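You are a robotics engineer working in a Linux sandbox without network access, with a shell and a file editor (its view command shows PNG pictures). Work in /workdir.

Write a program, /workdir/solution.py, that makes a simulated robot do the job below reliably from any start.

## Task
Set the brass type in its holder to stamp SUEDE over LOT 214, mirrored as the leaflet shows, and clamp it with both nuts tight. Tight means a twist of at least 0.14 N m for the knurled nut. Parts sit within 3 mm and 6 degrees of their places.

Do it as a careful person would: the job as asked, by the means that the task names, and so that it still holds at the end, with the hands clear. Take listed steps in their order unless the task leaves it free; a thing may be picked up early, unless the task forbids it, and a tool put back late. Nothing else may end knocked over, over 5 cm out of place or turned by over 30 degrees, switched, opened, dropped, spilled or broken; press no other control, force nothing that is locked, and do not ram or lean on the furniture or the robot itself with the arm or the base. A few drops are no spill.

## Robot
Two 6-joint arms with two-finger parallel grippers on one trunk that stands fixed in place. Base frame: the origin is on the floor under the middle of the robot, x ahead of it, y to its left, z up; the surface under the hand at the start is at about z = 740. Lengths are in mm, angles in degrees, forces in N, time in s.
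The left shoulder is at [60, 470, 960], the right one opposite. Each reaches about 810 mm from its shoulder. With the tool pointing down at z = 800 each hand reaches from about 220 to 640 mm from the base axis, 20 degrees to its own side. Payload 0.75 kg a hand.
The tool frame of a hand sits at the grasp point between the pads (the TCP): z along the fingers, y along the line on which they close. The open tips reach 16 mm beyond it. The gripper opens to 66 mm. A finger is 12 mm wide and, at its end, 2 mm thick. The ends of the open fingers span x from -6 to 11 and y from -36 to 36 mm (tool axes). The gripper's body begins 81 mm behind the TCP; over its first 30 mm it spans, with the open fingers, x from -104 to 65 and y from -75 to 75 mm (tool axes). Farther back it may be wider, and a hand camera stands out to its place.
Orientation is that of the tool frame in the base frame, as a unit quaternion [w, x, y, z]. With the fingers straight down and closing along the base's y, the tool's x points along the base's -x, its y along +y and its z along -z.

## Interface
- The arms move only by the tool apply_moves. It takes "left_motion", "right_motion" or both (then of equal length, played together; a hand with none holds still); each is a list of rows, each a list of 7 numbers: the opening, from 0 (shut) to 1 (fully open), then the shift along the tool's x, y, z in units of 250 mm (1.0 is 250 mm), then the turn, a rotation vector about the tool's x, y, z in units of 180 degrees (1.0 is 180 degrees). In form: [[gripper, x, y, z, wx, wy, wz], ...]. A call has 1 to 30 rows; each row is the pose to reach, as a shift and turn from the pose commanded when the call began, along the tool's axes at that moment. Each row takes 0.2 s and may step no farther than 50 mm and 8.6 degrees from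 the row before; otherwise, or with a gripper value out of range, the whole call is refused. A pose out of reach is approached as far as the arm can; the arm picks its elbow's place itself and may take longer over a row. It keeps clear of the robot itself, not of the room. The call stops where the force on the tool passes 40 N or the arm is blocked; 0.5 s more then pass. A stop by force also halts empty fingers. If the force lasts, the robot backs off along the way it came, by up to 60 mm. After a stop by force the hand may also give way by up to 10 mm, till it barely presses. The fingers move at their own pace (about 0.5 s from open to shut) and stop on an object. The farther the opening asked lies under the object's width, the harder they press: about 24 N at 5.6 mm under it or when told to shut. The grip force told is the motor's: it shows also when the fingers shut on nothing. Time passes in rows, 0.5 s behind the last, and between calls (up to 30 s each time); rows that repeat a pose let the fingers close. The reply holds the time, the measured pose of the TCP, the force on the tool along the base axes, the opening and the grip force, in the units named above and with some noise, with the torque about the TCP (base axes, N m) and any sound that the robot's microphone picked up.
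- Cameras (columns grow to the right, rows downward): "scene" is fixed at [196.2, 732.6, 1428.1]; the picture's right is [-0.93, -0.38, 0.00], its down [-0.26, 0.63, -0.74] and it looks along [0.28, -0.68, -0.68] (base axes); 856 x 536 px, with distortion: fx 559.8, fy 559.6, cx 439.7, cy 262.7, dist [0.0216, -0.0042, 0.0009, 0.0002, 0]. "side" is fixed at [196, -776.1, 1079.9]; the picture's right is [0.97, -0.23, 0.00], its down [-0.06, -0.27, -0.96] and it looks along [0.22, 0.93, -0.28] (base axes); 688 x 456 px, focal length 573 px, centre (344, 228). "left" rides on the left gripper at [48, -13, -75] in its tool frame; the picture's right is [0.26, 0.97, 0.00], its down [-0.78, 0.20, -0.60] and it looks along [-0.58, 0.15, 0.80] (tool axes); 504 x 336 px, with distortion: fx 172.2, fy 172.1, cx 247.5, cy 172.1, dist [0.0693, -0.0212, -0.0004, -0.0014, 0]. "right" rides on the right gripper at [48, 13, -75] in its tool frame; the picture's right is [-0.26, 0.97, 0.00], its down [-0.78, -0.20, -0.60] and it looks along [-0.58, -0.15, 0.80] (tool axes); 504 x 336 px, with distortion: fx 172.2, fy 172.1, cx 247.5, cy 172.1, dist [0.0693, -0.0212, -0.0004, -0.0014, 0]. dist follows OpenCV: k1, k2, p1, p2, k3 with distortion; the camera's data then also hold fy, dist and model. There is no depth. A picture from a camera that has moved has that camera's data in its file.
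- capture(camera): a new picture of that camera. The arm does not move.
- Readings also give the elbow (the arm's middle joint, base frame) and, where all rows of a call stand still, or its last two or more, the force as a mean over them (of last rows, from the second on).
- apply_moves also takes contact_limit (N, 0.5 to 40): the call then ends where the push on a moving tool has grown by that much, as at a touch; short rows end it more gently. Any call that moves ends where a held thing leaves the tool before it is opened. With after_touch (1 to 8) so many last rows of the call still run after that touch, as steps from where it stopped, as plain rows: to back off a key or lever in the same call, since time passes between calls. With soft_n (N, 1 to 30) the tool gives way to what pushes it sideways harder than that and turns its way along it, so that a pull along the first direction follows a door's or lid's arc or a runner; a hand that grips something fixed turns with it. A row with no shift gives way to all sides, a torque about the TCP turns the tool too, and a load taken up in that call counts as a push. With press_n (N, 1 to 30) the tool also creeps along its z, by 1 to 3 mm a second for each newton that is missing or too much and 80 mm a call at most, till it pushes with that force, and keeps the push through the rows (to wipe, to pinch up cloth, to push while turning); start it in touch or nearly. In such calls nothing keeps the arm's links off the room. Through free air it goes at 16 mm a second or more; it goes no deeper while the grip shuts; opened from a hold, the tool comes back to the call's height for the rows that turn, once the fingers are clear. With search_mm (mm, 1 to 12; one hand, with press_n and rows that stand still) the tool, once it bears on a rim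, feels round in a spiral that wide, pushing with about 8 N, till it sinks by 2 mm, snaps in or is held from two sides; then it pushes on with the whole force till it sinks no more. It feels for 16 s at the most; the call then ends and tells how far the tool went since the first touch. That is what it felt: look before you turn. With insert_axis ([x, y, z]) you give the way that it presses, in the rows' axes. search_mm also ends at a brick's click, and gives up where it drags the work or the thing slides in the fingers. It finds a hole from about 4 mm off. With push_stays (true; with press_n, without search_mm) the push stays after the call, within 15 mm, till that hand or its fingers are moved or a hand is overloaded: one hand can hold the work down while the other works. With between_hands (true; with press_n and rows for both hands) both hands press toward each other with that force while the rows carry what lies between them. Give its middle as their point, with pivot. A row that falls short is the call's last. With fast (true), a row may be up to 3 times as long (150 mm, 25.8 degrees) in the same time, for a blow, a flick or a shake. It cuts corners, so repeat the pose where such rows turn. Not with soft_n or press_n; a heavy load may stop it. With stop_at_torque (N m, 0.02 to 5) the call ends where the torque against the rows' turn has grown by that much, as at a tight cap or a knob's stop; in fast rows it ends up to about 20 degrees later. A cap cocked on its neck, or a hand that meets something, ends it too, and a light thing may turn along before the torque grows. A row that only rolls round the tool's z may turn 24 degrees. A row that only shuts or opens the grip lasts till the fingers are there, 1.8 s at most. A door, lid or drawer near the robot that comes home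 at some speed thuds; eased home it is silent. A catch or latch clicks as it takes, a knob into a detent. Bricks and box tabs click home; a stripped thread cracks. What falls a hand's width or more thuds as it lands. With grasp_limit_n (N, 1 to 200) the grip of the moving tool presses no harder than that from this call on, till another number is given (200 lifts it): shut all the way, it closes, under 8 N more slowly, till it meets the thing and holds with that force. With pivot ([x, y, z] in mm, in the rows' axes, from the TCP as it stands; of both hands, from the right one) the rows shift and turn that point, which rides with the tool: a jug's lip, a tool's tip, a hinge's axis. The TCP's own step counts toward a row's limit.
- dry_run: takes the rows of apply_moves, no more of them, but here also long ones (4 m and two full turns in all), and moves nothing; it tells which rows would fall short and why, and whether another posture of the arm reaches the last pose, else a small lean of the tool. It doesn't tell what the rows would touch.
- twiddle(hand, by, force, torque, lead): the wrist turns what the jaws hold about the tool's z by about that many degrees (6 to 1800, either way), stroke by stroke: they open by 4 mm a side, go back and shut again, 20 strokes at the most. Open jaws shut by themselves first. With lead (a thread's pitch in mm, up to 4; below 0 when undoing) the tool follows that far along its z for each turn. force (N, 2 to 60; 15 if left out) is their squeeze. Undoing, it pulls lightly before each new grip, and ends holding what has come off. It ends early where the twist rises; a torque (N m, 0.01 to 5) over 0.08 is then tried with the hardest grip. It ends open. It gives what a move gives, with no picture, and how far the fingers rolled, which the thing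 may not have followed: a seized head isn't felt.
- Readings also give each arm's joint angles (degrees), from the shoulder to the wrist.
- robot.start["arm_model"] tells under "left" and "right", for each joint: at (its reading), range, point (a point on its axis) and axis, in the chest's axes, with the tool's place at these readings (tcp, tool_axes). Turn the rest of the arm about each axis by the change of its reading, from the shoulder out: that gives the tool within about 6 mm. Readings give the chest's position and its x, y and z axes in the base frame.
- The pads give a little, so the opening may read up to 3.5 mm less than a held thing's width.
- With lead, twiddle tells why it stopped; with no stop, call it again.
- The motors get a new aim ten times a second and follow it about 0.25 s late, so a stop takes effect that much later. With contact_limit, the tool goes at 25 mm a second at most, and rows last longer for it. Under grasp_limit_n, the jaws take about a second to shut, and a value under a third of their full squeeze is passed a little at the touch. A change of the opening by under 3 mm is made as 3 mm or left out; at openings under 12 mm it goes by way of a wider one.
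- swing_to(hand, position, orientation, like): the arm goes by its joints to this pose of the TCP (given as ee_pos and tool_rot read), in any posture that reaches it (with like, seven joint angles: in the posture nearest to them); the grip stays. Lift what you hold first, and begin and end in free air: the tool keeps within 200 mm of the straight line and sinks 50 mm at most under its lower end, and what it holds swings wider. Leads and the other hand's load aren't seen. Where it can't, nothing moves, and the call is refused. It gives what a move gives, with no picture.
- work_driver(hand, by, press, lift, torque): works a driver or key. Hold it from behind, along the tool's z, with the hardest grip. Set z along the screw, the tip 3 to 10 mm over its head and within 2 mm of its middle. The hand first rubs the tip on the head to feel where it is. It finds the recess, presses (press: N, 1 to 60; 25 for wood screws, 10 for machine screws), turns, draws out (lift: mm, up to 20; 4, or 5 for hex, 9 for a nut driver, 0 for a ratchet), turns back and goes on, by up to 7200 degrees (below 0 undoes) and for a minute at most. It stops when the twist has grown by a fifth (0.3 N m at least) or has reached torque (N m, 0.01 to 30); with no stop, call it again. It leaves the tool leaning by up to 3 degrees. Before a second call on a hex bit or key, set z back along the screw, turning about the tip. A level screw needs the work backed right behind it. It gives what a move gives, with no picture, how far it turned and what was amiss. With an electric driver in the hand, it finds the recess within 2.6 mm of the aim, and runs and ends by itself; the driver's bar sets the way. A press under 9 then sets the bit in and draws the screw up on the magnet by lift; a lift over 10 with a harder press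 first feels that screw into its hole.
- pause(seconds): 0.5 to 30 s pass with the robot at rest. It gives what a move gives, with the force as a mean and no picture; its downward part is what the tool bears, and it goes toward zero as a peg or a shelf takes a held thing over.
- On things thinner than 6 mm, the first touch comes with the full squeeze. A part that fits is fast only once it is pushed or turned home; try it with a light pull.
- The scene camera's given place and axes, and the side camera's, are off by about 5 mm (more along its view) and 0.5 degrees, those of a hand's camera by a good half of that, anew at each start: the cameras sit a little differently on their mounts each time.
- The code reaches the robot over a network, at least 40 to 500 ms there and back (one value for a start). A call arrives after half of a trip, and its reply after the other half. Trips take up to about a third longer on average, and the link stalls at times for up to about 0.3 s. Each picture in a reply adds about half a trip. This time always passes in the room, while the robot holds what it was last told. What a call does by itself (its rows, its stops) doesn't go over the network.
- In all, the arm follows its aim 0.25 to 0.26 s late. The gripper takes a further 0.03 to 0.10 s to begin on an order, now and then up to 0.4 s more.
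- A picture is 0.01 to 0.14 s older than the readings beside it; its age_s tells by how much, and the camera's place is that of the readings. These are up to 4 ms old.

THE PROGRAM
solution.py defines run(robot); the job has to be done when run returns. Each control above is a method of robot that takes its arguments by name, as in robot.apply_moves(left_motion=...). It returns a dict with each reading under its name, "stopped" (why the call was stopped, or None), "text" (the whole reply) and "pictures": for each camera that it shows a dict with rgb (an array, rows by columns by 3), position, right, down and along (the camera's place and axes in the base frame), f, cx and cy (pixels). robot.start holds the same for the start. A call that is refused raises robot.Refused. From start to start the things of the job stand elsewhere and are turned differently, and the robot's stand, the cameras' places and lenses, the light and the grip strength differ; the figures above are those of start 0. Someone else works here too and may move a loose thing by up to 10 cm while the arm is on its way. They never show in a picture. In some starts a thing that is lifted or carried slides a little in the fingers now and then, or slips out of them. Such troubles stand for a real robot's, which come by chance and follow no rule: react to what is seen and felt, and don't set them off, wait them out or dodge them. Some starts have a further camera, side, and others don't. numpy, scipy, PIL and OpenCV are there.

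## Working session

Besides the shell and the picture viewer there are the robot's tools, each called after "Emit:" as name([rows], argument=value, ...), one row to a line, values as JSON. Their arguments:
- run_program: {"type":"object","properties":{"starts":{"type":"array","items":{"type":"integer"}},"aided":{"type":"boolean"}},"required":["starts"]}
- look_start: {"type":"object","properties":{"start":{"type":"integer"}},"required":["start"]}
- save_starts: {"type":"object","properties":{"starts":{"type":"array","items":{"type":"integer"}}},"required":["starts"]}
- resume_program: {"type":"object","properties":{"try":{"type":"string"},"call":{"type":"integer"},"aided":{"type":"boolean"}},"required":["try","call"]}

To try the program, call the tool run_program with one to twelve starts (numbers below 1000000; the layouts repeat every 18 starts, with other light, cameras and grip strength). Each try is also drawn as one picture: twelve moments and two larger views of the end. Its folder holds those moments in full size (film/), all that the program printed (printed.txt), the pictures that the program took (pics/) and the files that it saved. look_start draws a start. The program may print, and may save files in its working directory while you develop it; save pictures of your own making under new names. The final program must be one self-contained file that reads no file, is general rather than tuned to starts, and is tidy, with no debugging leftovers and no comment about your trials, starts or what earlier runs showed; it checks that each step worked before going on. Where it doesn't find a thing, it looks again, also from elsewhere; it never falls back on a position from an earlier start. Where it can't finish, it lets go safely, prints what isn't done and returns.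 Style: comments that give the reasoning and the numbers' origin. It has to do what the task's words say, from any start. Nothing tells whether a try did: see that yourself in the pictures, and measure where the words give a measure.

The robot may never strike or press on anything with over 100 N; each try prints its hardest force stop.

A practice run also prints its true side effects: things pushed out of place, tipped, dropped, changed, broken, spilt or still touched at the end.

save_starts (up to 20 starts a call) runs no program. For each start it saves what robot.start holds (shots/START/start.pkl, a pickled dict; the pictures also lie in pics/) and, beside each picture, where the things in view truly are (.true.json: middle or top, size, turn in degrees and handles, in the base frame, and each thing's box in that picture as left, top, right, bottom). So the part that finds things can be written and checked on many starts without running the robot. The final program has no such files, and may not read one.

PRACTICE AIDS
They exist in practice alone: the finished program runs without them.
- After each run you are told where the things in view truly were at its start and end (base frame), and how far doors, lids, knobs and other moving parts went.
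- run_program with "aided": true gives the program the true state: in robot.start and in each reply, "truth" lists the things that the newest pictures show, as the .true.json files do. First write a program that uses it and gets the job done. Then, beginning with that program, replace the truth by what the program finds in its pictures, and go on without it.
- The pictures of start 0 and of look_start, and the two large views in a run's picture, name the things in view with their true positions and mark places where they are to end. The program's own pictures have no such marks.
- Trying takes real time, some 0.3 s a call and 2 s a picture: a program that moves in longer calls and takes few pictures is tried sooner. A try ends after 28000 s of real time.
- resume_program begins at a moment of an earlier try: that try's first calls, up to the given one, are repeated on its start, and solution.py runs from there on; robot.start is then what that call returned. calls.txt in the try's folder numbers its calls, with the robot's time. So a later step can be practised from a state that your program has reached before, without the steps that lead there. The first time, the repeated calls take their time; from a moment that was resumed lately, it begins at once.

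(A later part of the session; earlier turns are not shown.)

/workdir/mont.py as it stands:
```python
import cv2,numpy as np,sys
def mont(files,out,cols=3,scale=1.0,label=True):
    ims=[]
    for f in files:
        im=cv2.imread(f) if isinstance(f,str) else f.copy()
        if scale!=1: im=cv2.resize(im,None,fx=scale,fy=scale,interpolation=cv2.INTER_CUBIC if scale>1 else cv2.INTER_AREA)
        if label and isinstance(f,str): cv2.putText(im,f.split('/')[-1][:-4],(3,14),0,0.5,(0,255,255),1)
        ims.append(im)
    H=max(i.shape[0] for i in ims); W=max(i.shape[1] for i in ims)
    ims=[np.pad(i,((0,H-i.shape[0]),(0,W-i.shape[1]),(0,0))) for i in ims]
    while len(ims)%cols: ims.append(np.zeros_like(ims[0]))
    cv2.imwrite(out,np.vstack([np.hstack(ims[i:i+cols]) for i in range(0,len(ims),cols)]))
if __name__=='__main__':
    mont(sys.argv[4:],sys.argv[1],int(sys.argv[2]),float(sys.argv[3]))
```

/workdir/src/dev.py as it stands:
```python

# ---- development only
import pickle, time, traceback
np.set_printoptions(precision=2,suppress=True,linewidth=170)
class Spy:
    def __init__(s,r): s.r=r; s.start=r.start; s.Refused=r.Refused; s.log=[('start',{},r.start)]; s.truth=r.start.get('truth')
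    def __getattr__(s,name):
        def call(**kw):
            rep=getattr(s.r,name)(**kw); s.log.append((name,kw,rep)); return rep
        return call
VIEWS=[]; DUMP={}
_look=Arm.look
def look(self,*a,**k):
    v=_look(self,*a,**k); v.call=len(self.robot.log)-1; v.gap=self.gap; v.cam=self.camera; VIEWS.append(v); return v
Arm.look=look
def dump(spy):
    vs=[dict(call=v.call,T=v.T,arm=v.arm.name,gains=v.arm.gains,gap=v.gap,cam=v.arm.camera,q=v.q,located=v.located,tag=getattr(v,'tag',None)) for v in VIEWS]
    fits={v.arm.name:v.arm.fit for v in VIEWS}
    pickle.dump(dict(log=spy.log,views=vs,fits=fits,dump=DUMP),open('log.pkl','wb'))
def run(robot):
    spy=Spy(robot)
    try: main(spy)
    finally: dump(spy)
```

Emit:
run_program(starts=[0,3], aided=true)

```text
start 0: the program ran to its end; ended at 298 s after 144 calls; force stops 0; side effects: none; picture: runs/009_start0/film.png
truly, at the start (base frame, mm): type holder middle [375.0, 50.0, 759.0], turned -8.0 degrees; brass type middle [342.0, -41.0, 753.0], turned 138.0 degrees; brass type middle [538.0, 245.0, 753.0], turned 177.0 degrees; brass type middle [587.0, -142.0, 753.0], turned -11.0 degrees; brass type middle [541.0, 339.0, 753.0], turned -7.0 degrees; brass type middle [281.0, 394.0, 753.0], turned -89.0 degrees; brass type middle [315.0, -152.0, 753.0], turned -3.0 degrees; brass type middle [329.0, 293.0, 753.0], turned 4.0 degrees; brass type middle [521.0, -95.0, 753.0], turned -120.0 degrees; spacer block middle [484.0, 307.0, 750.0], turned -131.0 degrees; brass type middle [308.0, 201.0, 753.0], turned -166.0 degrees; brass type middle [512.0, -155.0, 753.0], turned 16.0 degrees; brass type middle [363.0, 155.0, 753.0], turned 41.0 degrees; clamp bar middle [535.0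, 70.0, 758.0], turned -90.0 degrees; knurled nut middle [467.0, 413.0, 751.0], turned -118.0 degrees; knurled nut middle [388.0, -304.0, 744.0], turned 95.0 degrees
truly, at the end (base frame, mm): type holder middle [375.0, 50.0, 759.0], turned -8.0 degrees; brass type middle [342.0, -41.0, 753.0], turned 138.0 degrees; brass type middle [538.0, 245.0, 753.0], turned 177.0 degrees; brass type middle [587.0, -142.0, 753.0], turned -11.0 degrees; brass type middle [541.0, 339.0, 753.0], turned -7.0 degrees; brass type middle [281.0, 394.0, 753.0], turned -89.0 degrees; brass type middle [315.0, -152.0, 753.0], turned -3.0 degrees; brass type middle [329.0, 293.0, 753.0], turned 4.0 degrees; brass type middle [521.0, -95.0, 753.0], turned -120.0 degrees; spacer block middle [484.0, 307.0, 750.0], turned -131.0 degrees; brass type middle [308.0, 201.0, 753.0], turned -166.0 degrees; brass type middle [512.0, -155.0, 753.0], turned 16.0 degrees; brass type middle [363.0, 155.0, 753.0], turned 41.0 degrees; clamp bar middle [535.0, 70.0, 758.0], turned -90.0 degrees; knurled nut middle [467.0, 413.0, 751.0], turned -118.0 degrees; knurled nut middle [388.0, -304.0, 744.0], turned 95.0 degrees
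5] 0.59
      up [ 0.34 -0.16 -0.99] [ 0.   -0.08  0.03 -0.04 -0.04  0.1 ]
line  [ 0.55 -0.36  0.42] [0.3  0.11 0.58] [ 0.3  -0.38 -0.42] [ 0.21 -0.37 -0.03] [ 0.22  0.22 -0.43] [-0.58  0.81 -1.14] 0.23
      up [-0.21  0.52 -0.39] [ 0.01 -0.07 -0.01 -0.02 -0.02  0.07]
glide [ 0.55 -0.29  0.08] [ 0.19 -1.23  1.06] [ 0.68 -0.61  0.44] [0.59 0.18 0.33] [ 0.39  0.38 -0.78] [ 0.48 -0.21  0.14] 0.25
      up [-0.42  1.19 -0.44] [ 0.02  0.18 -0.53  0.    0.12 -0.32]
line  [-0.37 -0.03  0.38] [-0.64 -0.09  0.69] [-0.15  0.14  0.48] [-0.03  0.01 -0.54] [ 0.67 -0.6  -0.05] [-0.34  0.5  -1.45] 0.23
      up [-0.74  1.33  0.29] [ 0.03 -0.08 -0.22  0.02 -0.1  -0.04]
glide [ 0.88 -0.18  0.3 ] [-0.71  0.43 -1.64] [-1.74  1.06 -2.14] [-0.33  0.46 -0.44] [-0.33  0.74 -0.34] [-0.12 -0.14  0.35] 0.59
      up [ 1.48 -0.89 -0.11] [ 0.05 -0.07 -0.    0.04 -0.02  0.18]
line  [ 0.56  1.11 -0.26] [0.8  0.17 0.3 ] [0.59 0.28 1.69] [-0.09 -0.22  0.69] [ 0.2   0.18 -0.52] [-0.51  0.46 -0.02] 0.13
      up [ 1.06 -1.01 -0.26] [ 0.06  0.11 -0.43  0.05  0.13 -0.18]
glide [-1.1   1.33 -1.49] [-1.09  1.14 -0.64] [-0.09  0.13 -0.54] [-0.18  0.05 -0.15] [ 0.72 -0.95  0.76] [-1.07  0.74  0.04] 0.62
      up [ 0.07 -1.46 -0.69] [ 0.03  0.15 -0.3   0.04  0.19 -0.13]
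line  [-0.8   0.63  0.7 ] [-0.67  0.22 -0.35] [-0.36  0.    0.14] [-0.48  0.32  0.66] [-0.18  0.22  0.15] [-0.17  0.31 -1.17] 0.12
      up [-1.    0.83  1.4 ] [ 0.02 -0.17 -0.14  0.03 -0.06  0.1 ]
glide [-0.73  0.24  0.43] [0.59 1.01 0.01] [-0.19  1.7  -0.8 ] [-0.59  0.19 -0.  ] [-0.01  0.82 -1.11] [0.49 0.32 0.08] 0.76
      up [ 2.48 -2.78  2.82] [ 0.07 -0.23 -0.1   0.08 -0.03  0.04]
line  [ 0.85  0.12 -0.5 ] [-0.73 -0.   -1.25] [-0.52 -0.32 -1.16] [-0.53 -0.13 -0.35] [-0.92 -0.03 -1.36] [ 0.16 -0.02  0.24] 0.50
      up [ 1.43 -0.79 -0.11] [ 0.07 -0.03 -0.2   0.08  0.16 -0.09]
glide [ 0.14 -0.72  0.66] [-0.42  0.97 -0.09] [-0.63  0.86 -0.97] [-0.12  0.25 -0.21] [ 0.67 -1.13  0.49] [ 1.2  -1.03  1.19] 0.35
      up [ 0.85 -2.12  1.34] [ 0.06 -0.05 -0.33  0.07  0.11 -0.22]
line  [-1.38  1.48  0.45] [-0.17  0.39  0.33] [-0.17  0.37 -0.37] [-1.05  0.87 -0.89] [-0.36 -0.03 -0.18] [ 0.06 -0.55 -1.39] 0.15
      up [0.11 0.   1.24] [ 0.06 -0.19 -0.25  0.07 -0.03  0.02]
glide [-0.38  2.22 -0.41] [-1.2  -1.31 -1.34] [-0.71 -1.25 -0.05] [-0.8  -0.07 -0.64] [-1.21  0.93 -0.36] [-0.7  -0.03 -0.37] 0.84
      up [ 1.3  -0.07  0.49] [-0.06 -0.21 -0.04 -0.02 -0.09  0.21]
slack 27.03760337592633
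slack 27.03760337592633
slack 27.040905891723

start 3: the program ran to its end; ended at 322 s after 146 calls; force stops 0; side effects: none; picture: runs/009_start3/film.png
truly, at the start (base frame, mm): type holder middle [487.0, 6.0, 759.0], turned -83.0 degrees; brass type middle [538.0, -233.0, 763.0], turned 113.0 degrees; brass type middle [349.0, 345.0, 753.0], turned -76.0 degrees; brass type middle [335.0, -152.0, 753.0], turned 3.0 degrees; brass type middle [695.0, 227.0, 753.0], turned -82.0 degrees; brass type middle [673.0, 280.0, 753.0], turned -70.0 degrees; brass type middle [346.0, -218.0, 753.0], turned -136.0 degrees; brass type middle [362.0, 210.0, 753.0], turned -173.0 degrees; brass type middle [391.0, 51.0, 753.0], turned -100.0 degrees; spacer block middle [581.0, 303.0, 750.0], turned 161.0 degrees; brass type middle [365.0, -52.0, 753.0], turned -79.0 degrees; brass type middle [373.0, -136.0, 753.0], turned -99.0 degrees; brass type middle [404.0, 123.0, 753.0], turned -90.0 degrees; clamp bar middle [599.0, 59.0, 758.0], turned -98.0 degrees; knurled nut middle [455.0, 320.0, 754.0], turned -2.0 degrees; knurled nut middle [362.0, -269.0, 744.0], turned 53.0 degrees
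truly, at the end (base frame, mm): type holder middle [487.0, 6.0, 759.0], turned -83.0 degrees; brass type middle [538.0, -233.0, 763.0], turned 113.0 degrees; brass type middle [349.0, 345.0, 753.0], turned -76.0 degrees; brass type middle [335.0, -152.0, 753.0], turned 3.0 degrees; brass type middle [695.0, 227.0, 753.0], turned -82.0 degrees; brass type middle [673.0, 280.0, 753.0], turned -70.0 degrees; brass type middle [346.0, -218.0, 753.0], turned -136.0 degrees; brass type middle [362.0, 210.0, 753.0], turned -173.0 degrees; brass type middle [391.0, 51.0, 753.0], turned -100.0 degrees; spacer block middle [581.0, 303.0, 750.0], turned 161.0 degrees; brass type middle [365.0, -52.0, 753.0], turned -79.0 degrees; brass type middle [373.0, -136.0, 753.0], turned -99.0 degrees; brass type middle [404.0, 123.0, 753.0], turned -90.0 degrees; clamp bar middle [599.0, 59.0, 758.0], turned -98.0 degrees; knurled nut middle [455.0, 320.0, 754.0], turned -2.0 degrees; knurled nut middle [362.0, -269.0, 744.0], turned 53.0 degrees
0.63
      up [ 0.36 -0.22 -0.6 ] [-0.04  0.03 -0.18 -0.07  0.1  -0.07]
line  [-0.09  0.6   0.34] [-0.03 -0.39  0.04] [-0.01  0.1  -0.21] [-0.33  0.42 -0.51] [0.   0.02 0.59] [-1.1   0.25 -0.36] 0.21
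      up [-0.4   0.6   0.05] [-0.01 -0.04 -0.1  -0.02 -0.03  0.04]
glide [-0.21 -0.52  2.58] [-0.27  0.38  0.11] [-0.2   0.5  -1.29] [ 0.33 -0.2  -0.38] [ 0.43 -0.31  0.71] [ 0.01 -0.08  0.51] 0.59
      up [ 1.5  -0.31  1.36] [-0.02 -0.1  -0.24 -0.03 -0.05 -0.16]
line  [-0.47  0.28 -1.08] [-0.94  0.74  0.14] [-1.92  1.34 -1.87] [-1.59  1.   -1.56] [-0.57  0.76 -1.65] [-0.14 -0.54 -0.12] 0.16
      up [-0.16  0.18 -1.09] [-0.02 -0.05 -0.11 -0.03  0.02 -0.08]
glide [-1.12  1.32 -1.93] [ 0.25 -0.47  1.09] [-0.05  0.15  0.18] [-0.96  0.34 -1.32] [-0.86  0.15 -0.72] [-0.54  0.54 -0.13] 0.45
      up [ 1.58 -1.43  0.57] [-0.05 -0.06  0.05 -0.05  0.05  0.02]
line  [ 0.77 -0.08  1.81] [ 0.36 -0.41  0.51] [ 0.26 -0.5   0.6 ] [ 0.88  0.53 -0.21] [-0.63  0.44 -0.85] [ 0.49  0.95 -0.44] 0.35
      up [0.12 0.28 0.33] [-0.06 -0.16  0.13 -0.05 -0.08  0.07]
glide [-0.15  0.74 -0.23] [0.46 0.16 0.12] [0.51 0.1  0.61] [-0.16  0.62  0.42] [-0.89  0.42 -0.27] [-0.51  1.13 -0.77] 0.59
      up [ 0.87 -0.43 -0.93] [-0.03 -0.17  0.14 -0.01 -0.04  0.13]
line  [ 0.38  0.2  -1.01] [0.16 0.81 0.04] [-0.56  0.06  0.3 ] [-0.01 -0.27 -0.57] [ 0.03 -0.35 -0.95] [ 0.15 -0.43 -0.36] 0.14
      up [-0.24 -0.02  0.14] [-0.02 -0.13  0.16  0.01  0.01  0.15]
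glide [-0.28 -0.77 -0.13] [1.17 0.42 0.24] [-0.32  0.68  0.07] [-0.7   0.69 -0.25] [-0.15  0.3   0.06] [-0.8   0.09 -0.14] 0.59
      up [ 0.67 -1.17  0.87] [-0.04 -0.21  0.23  0.02 -0.04  0.22]
line  [-1.06  0.59 -0.68] [ 0.69 -0.49  1.19] [ 0.63 -0.12  0.71] [ 0.2  -0.78 -0.15] [-0.   -0.36 -0.87] [ 0.1  -0.6  -0.26] 0.24
      up [ 0.2  -0.93 -0.62] [-0.06 -0.11 -0.07 -0.02  0.05  0.04]
glide [-0.61  0.19 -0.34] [-0.63  0.33 -1.08] [-1.39  0.88 -0.67] [-0.29  0.11  0.15] [ 0.42 -0.35  0.54] [-0.37  0.11 -0.56] 0.38
      up [ 1.77 -1.    0.45] [-0.07 -0.17  0.11 -0.03  0.07  0.11]
line  [ 0.46 -1.34  0.93] [ 0.73  0.73 -0.63] [-0.14 -0.28 -0.69] [ 0.43  0.05 -1.11] [-0.15 -0.2  -0.37] [ 0.52 -0.21 -0.9 ] 0.30
      up [-1.34  0.14  0.1 ] [-0.08 -0.07 -0.   -0.04  0.02  0.14]
glide [ 0.93 -0.67 -0.81] [-0.16 -0.63  0.88] [0.2  0.74 0.48] [ 0.09  0.34 -0.01] [ 0.61 -0.18  0.08] [-0.57 -0.05 -0.31] 0.32
      up [-0.18 -0.3   0.93] [-0.05 -0.1   0.04 -0.01 -0.01  0.09]
slack 30.16978238115956
slack 30.25631653210077
slack 30.297172564281404
```

```bash
cd /workdir && ls && wc -l src/*.py && cat build.sh && cat lib.py && cat exp1.py
```

```text
__pycache__
build.sh
cal.pkl
exp1.py
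fric.pkl
lib.py
mont.py
old
pics
plot.py
runs
shots
solution.py
src
start0
survey.py
v
vs0.pkl
   79 src/10_util.py
  165 src/20_camera.py
    1 src/25_stub.py
  282 src/30_arm.py
   23 src/dev.py
  550 total
#!/bin/bash
# build.sh [exp.py]: development build; build.sh final: the plain program
cd /workdir
if [ "$1" = final ]; then cat src/[0-9]*.py > solution.py; else cat src/[0-9]*.py src/dev.py $1 > solution.py; fi
python3 -m py_compile solution.py
import glob,pickle,sys,json,time
for f in sorted(glob.glob('/workdir/src/[0-9]*.py')): exec(compile(open(f).read(),f,'exec'))
from mont import mont
np.set_printoptions(precision=2,suppress=True,linewidth=170)
def load(run):
    d=pickle.load(open(sorted(glob.glob(f'/workdir/runs/{run}*/log.pkl'))[-1],'rb')); V=[]
    for m in d['views']:
        v=View(d['log'][m['call']][2]['pictures'][m['arm']],m['gains']); v.__dict__.update(m); v.tool=v.T@inv(v.cam); mask_fingers(v,v.tool,v.gap); V.append(v)
    return d,V
def bgr(a): return np.ascontiguousarray(np.clip(a,0,255).astype(np.uint8)[...,::-1])
def rect(v,T,x0,x1,y0,y1,s,img=None):
    """plane z=0 of frame T, x to the right, y up"""
    xs,ys=np.arange(x0,x1,s)+s/2,np.arange(y1,y0,-s)-s/2
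    P=np.stack([*np.meshgrid(xs,ys),np.zeros((len(ys),len(xs)))],-1)
    return cv2.remap(v.rgb if img is None else img,v.pixels(apply(T,P)).astype(np.float32),None,cv2.INTER_CUBIC)
def quickcal(arms,ymid):
    for a in arms:
        a.resync()
    for a in arms:
        s=a.side
        for x,dy,yw,lx,ly in [(370,110,0,0,0),(400,230,60,0,15),(420,120,-60,10,-20),(380,200,120,-15,0),(440,130,0,-20,0),(380,260,-100,0,-15),(360,120,30,20,10),(420,200,-30,0,20)]:
            T=pose([x,ymid+s*dy,860],about(X,lx)@about(Y,ly)@about(Z,yw*s)@DOWN)
            if a.slack(T)<0: print('skip'); continue
            a.swing(a.joints_for(T)); e=(a.tool-T)[:3,3]; v=a.look()
            print(a.name,v.located is not None,'err',e,'drift',a.drift)
        print(deg(a.fit[:10]),a.fit[10:])
        a.swing(a.joints_for(pose([300,s*330,920],DOWN)))
def main(robot):
    arms=[Arm(robot,'left'),Arm(robot,'right')]; L,R=arms
    th=robot.start['truth']; th=th['things'] if isinstance(th,dict) else th
    hold=[t for t in th if t['name']=='type holder'][0]
    quickcal(arms,hold['centre'][1])
    rng=np.random.default_rng(0); a=L
    for i in range(14):
        while True:
            T=pose([rng.uniform(330,480),rng.uniform(60,300),815],about(Z,rng.uniform(-120,120))@about(Y,rng.uniform(-25,25))@DOWN)
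            if a.slack(T)>2 and a.slack(shifted(T,30*Z))>2: break
        a.swing(a.joints_for(shifted(T,30*Z))); e0=(a.tool-shifted(T,30*Z))[:3,3]
        a.line(shifted(T,12*Z),ease=False,step=8); o=[(a.tool-shifted(T,12*Z))[:3,3]]
        for z in (6,3,1.5,0):
            G=shifted(T,z*Z)
            if i%2: a.glide([G[:3,3]])
            else: a.line(G,ease=False)
            o.append((a.tool-G)[:3,3])
        print('glide' if i%2 else 'line ',e0,*o,'%.2f'%angle(a.tool,T))
        a.line(shifted(T,30*Z)); print('      up',(a.tool-shifted(T,30*Z))[:3,3],deg(a.bias[:,:3]).ravel())
    # one hand seen by the other
    R.swing(R.joints_for(pose([380,-60,900],DOWN)),opening=30)
    for yw in (0,90,-90):
        TR=pose([380,-60,900],about(Z,yw)@DOWN); R.swing(R.joints_for(TR))
        T=pose([390,130,870],about(Z,-90)@about(Y,-45)@DOWN)
        print('slack',L.slack(T)); L.swing(L.joints_for(T)); v=L.look(); v.tag=('hand',R.tool,R.gap)
```

```bash
cd /workdir && cat src/10_util.py src/20_camera.py src/25_stub.py
```

```text
import cv2
import numpy as np
from scipy import ndimage
from scipy.spatial.transform import Rotation

rad, deg, norm = np.radians, np.degrees, np.linalg.norm
X, Y, Z = np.eye(3)
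DOWN = np.diag([-1.0, 1.0, -1.0])   # fingers down, closing along y
MAT_Z = 740.0                       # the mat's top defines the height of all that is measured


class Trouble(Exception):
    """A step did not work out; the caller looks again and tries another way."""


# ---------------------------------------------------------------- poses (4 x 4 matrices, mm)

def turn(vector):
    return cv2.Rodrigues(np.asarray(vector, float))[0]


def turn_of(R):
    return Rotation.from_matrix(R).as_rotvec()


def about(axis, degrees):
    return turn(np.asarray(axis, float) * rad(degrees))


def pose(p=(0, 0, 0), R=None):
    T = np.eye(4)
    T[:3, 3] = p
    if R is not None:
        T[:3, :3] = R
    return T


def inv(T):
    return pose(-T[:3, :3].T @ T[:3, 3], T[:3, :3].T)


def apply(T, points):
    return np.asarray(points, float) @ T[:3, :3].T + T[:3, 3]


def shifted(T, by):
    return pose(T[:3, 3] + by, T[:3, :3])


def between(A, B, share):
    R = turn(turn_of(B[:3, :3] @ A[:3, :3].T) * share) @ A[:3, :3]
    return pose(A[:3, 3] + share * (B[:3, 3] - A[:3, 3]), R)


def angle(A, B):
    """Degrees between the orientations of two poses."""
    return deg(np.arccos(np.clip((np.sum(A[:3, :3] * B[:3, :3]) - 1) / 2, -1, 1)))


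def tilt(T):
    return deg(np.arccos(np.clip(T[2, 2], -1, 1)))


def yaw(T):
    return deg(np.arctan2(T[1, 0] - T[0, 1], T[0, 0] + T[1, 1]))


def unit(v):
    return v / np.maximum(norm(v, axis=-1, keepdims=True), 1e-9)


def wrap(value, period):
    return (value + period / 2) % period - period / 2


def nearest_rotation(M):
    u, _, v = np.linalg.svd(M)
    return u @ v


# ---------------------------------------------------------------- pictures

MAT_COLOUR = np.array([0.82, 1.0, 1.23])    # the blue mat's r : g : b under neutral light


def white_balance(rgb):
    """Gains that give the mat, the one large blue thing in view, its neutral colour."""
    c = cv2.GaussianBlur(rgb, (0, 0), 1.5).reshape(-1, 3) + 1.0
    c = c[(c[:, 2] > 1.08 * c[:, 0]) & (c[:, 2] > 1.03 * c[:, 1]) & (c[:, 2] > 50)]
    if len(c) < 500:
        return np.ones(3)
    blueness = c[:, 2] / c[:, 0]
    c = c[blueness > np.percentile(blueness, 40)]
    return MAT_COLOUR / np.median(c / c[:, 1:2], axis=0)


def is_mat(rgb):
    r, g, b = cv2.split(cv2.GaussianBlur(rgb, (0, 0), 1.5) + 4)
    return (b > 1.22 * r) & (b > 1.09 * g) & (g > 1.08 * r) & (b > 35) & (b < 1.55 * g)


def sample(image, uv):
    """The image's values at pixel positions of any shape (..., 2)."""
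    flat = uv.reshape(-1, 2).astype(np.float32)
    grid = np.resize(flat, (len(flat) // 1024 + 1, 1024, 2))    # remap limits the side lengths
    out = cv2.remap(image, grid, None, cv2.INTER_LINEAR, borderMode=cv2.BORDER_REPLICATE)
    return out.reshape(-1, *image.shape[2:])[:len(flat)].reshape(uv.shape[:-1] + image.shape[2:])


class View:
    """A colour-balanced picture with the pose T of its camera."""

    def __init__(self, picture, gains):
        self.rgb = (picture["rgb"] * gains).astype(np.float32)
        axes = np.array([picture["right"], picture["down"], picture["along"]], float).T
        self.T = pose(picture["position"], nearest_rotation(axes))
        self.f = np.array([picture["f"], picture.get("fy", picture["f"])], float)
        self.c = np.array([picture["cx"], picture["cy"]]) - 0.5     # to array indices
        self.dist = np.array(picture.get("dist", np.zeros(5)), float)
        self.clear = np.ones(self.rgb.shape[:2], np.float32)        # 0 where the fingers are

    @property
    def eye(self):
        return self.T[:3, 3]

    def pixels(self, points):
        c = (np.asarray(points, float) - self.eye) @ self.T[:3, :3]
        z = np.maximum(c[..., 2], 1e-3)
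        x, y = np.clip(c[..., 0] / z, -20, 20), np.clip(c[..., 1] / z, -20, 20)
        r2 = np.minimum(x * x + y * y, 3.4)     # the lens model folds back beyond the corners
        k1, k2, p1, p2, k3 = self.dist
        g = 1 + r2 * (k1 + r2 * (k2 + r2 * k3))
        u = x * g + 2 * p1 * x * y + p2 * (r2 + 2 * x * x)
        v = y * g + 2 * p2 * x * y + p1 * (r2 + 2 * y * y)
        return np.stack([u, v], -1) * self.f + self.c

    def rays(self, uv):
        """Directions of sight in the camera's own axes."""
        K = np.array([[self.f[0], 0, self.c[0]], [0, self.f[1], self.c[1]], [0, 0, 1]])
        xy = cv2.undistortPointsIter(np.asarray(uv, float).reshape(-1, 1, 2), K, self.dist,
                                     None, None, (cv2.TERM_CRITERIA_COUNT, 20, 0))
        return np.c_[xy[:, 0], np.ones(len(xy))]

    def sees(self, uv):
        height, width = self.clear.shape
        inside = (uv > 2).all(-1) & (uv[..., 0] < width - 3) & (uv[..., 1] < height - 3)
        return inside & (sample(self.clear, uv) > 0.99)


def grid_ridges(view):
    """Sub-pixel points on the mat's light lines: position, normal and strength."""
    grey = np.log(view.rgb @ np.float32([0.4, 0.4, 0.2]) + 8)
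    x, sigma = np.arange(-5.0, 6), 1.15
    bell = np.exp(-x * x / 2 / sigma ** 2)
    bell /= bell.sum()
    second = (x * x / sigma ** 4 - 1 / sigma ** 2) * bell
    kernels = bell, x / sigma ** 2 * bell, second - second.sum() * bell
    gx, gy, gxx, gyy, gxy = (cv2.sepFilter2D(grey, -1, kernels[i], kernels[j])
                             for i, j in ((1, 0), (0, 1), (2, 0), (0, 2), (1, 1)))
    mean, spread = (gxx + gyy) / 2, np.hypot((gxx - gyy) / 2, gxy)
    strength = np.maximum(spread - mean, 1e-6)
    keep = ndimage.minimum_filter(is_mat(view.rgb) & (view.clear > 0), 5, mode="constant")
    a = 0.5 * np.arctan2(cv2.GaussianBlur(-2 * gxy * strength * keep, (0, 0), 1.2),
                         cv2.GaussianBlur((gyy - gxx) * strength * keep, (0, 0), 1.2))
    normal = np.stack([np.cos(a), np.sin(a)], -1)
    offset = normal * ((gx * normal[..., 0] + gy * normal[..., 1]) / strength)[..., None]
    keep &= (strength > 0.012) & (abs(offset) < 0.6).all(-1) & (abs(mean + spread) < 0.4 * strength)
    return np.argwhere(keep)[:, ::-1] + offset[keep], normal[keep], strength[keep]


def locate_on_grid(view, rough):
    """The camera's true pose from the mat's 10 mm grid, or None.

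    Every fifth line is bolder, so x and y are known modulo 50 mm. With `rough`, view.T may be
    off by several degrees and 15 mm; else by about a degree and 3 mm.
    """
    uv, normal, strength = grid_ridges(view)
    if len(uv) < 400:
        return None
    R, height = view.T[:3, :3], view.eye[2] - MAT_Z
    ray = view.rays(uv)
    keep = (unit(ray) @ R[2] < -0.45) & (norm(ray[:, :2], axis=1) < 1.5)
    if keep.sum() < 400:
        return None
    uv, normal, strength, ray = uv[keep], normal[keep], strength[keep], ray[keep]
    across = view.rays(uv + normal)
    plane = unit(np.cross(ray, view.rays(uv + normal[:, ::-1] * [-1, 1])))

    # Each line lies along x or y, which gives a first orientation and tells the two apart.
    for _ in range(25 if rough else 1):
        n = plane @ R.T
        along = (abs(n[:, 1]) < abs(n[:, 0])).astype(int)
        skew = n[np.arange(len(n)), along]
        if rough:
            J, w = np.cross(n, np.eye(3)[along]), strength ** 2 / (1 + (skew / 0.2) ** 2) ** 2
            R = turn(-np.linalg.solve((J.T * w) @ J + 1e-9 * np.eye(3), J.T @ (w * skew))) @ R
    axis, rows, straight = 1 - along, np.arange(len(uv)), abs(skew) < 0.25

    # Height and phase are the strongest 10 mm period in the patch that shows both families best.
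    d = ray @ R.T
    slope, ground = d[rows, axis] / -d[:, 2], d[:, :2] / -d[:, 2:] * height
    w = straight * strength * unit(d)[:, 2] ** 2
    seeds = ground[::25]
    support = [np.exp(-((seeds[:, None] - ground[axis == a]) ** 2).sum(2) / 2450) @ w[axis == a]
               for a in (0, 1)]
    distance = norm(ground - seeds[np.argmax(np.minimum(*support))], axis=1)
    w = w * np.exp(-distance ** 2 / 3200)
    heights = height + np.linspace(-1, 1, 101) * (25 if rough else 5)
    waves = np.array([np.exp(0.2j * np.pi * np.outer(heights, slope[axis == a])) @ w[axis == a]
                      for a in (0, 1)])
    best = np.argmax(abs(waves).sum(0))
    eye = np.r_[-np.angle(waves[:, best]) * 5 / np.pi, heights[best]]

    # Gauss-Newton on the distances to the nearest lines, growing outward from that patch.
    for radius, scale in ((40, 2), (40, 1.5), (50, 1), (65, 1), (80, 0.8), (100, 0.8), (130, 0.7),
                          (170, 0.6), (250, 0.5), (400, 0.5), (400, 0.4), (400, 0.4)):
        d, d_across = ray @ R.T, across @ R.T
        slope = d[rows, axis] / -d[:, 2]
        mm_per_px = abs(eye[2] * (d_across[rows, axis] / -d_across[:, 2] - slope)) + 1e-6
        place = eye[axis] + eye[2] * slope
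        line = np.round(place / 10)
        miss = (place - 10 * line) / mm_per_px
        gradient = (np.eye(3)[axis] + slope[:, None] * Z) * eye[2] / -d[:, 2:]
        J = np.c_[axis == 0, axis == 1, slope, np.cross(d, gradient)] / mm_per_px[:, None]
        usable = straight & (mm_per_px < 2)
        w = usable * (distance < radius) * np.minimum(strength / np.median(strength), 2)
        w = w / (1 + (miss / scale) ** 2) ** 2
        H = (J.T * w) @ J + np.diag([1e-3] * 3 + [1e3] * 3)
        step = -np.linalg.solve(H, J.T @ (w * miss))
        eye, R = eye + step[:3], turn(step[3:]) @ R
    fits = usable & (abs(miss) < 0.5)
    if (fits.sum() < 400 or strength[fits].sum() < 0.8 * strength[usable].sum()
            or 0.3 * np.sqrt(np.diag(np.linalg.inv(H))[:3]).max() > 0.3):
        return None
    if not rough:
        return pose(np.r_[view.eye[:2] + wrap(eye[:2] - view.eye[:2], 10), MAT_Z + eye[2]], R)
    for a in (0, 1):
        groups = [strength[fits & (axis == a) & (line % 5 == k)] for k in range(5)]
        bold = np.array([g.mean() if len(g) > 10 else 0 for g in groups])
        if bold.min() == 0 or bold.max() < 1.15 * np.sort(bold)[-2]:
            return None
        eye[a] -= 10 * np.argmax(bold)
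    return pose(eye + MAT_Z * Z, R)

def mask_fingers(view,tool,gap): pass
```

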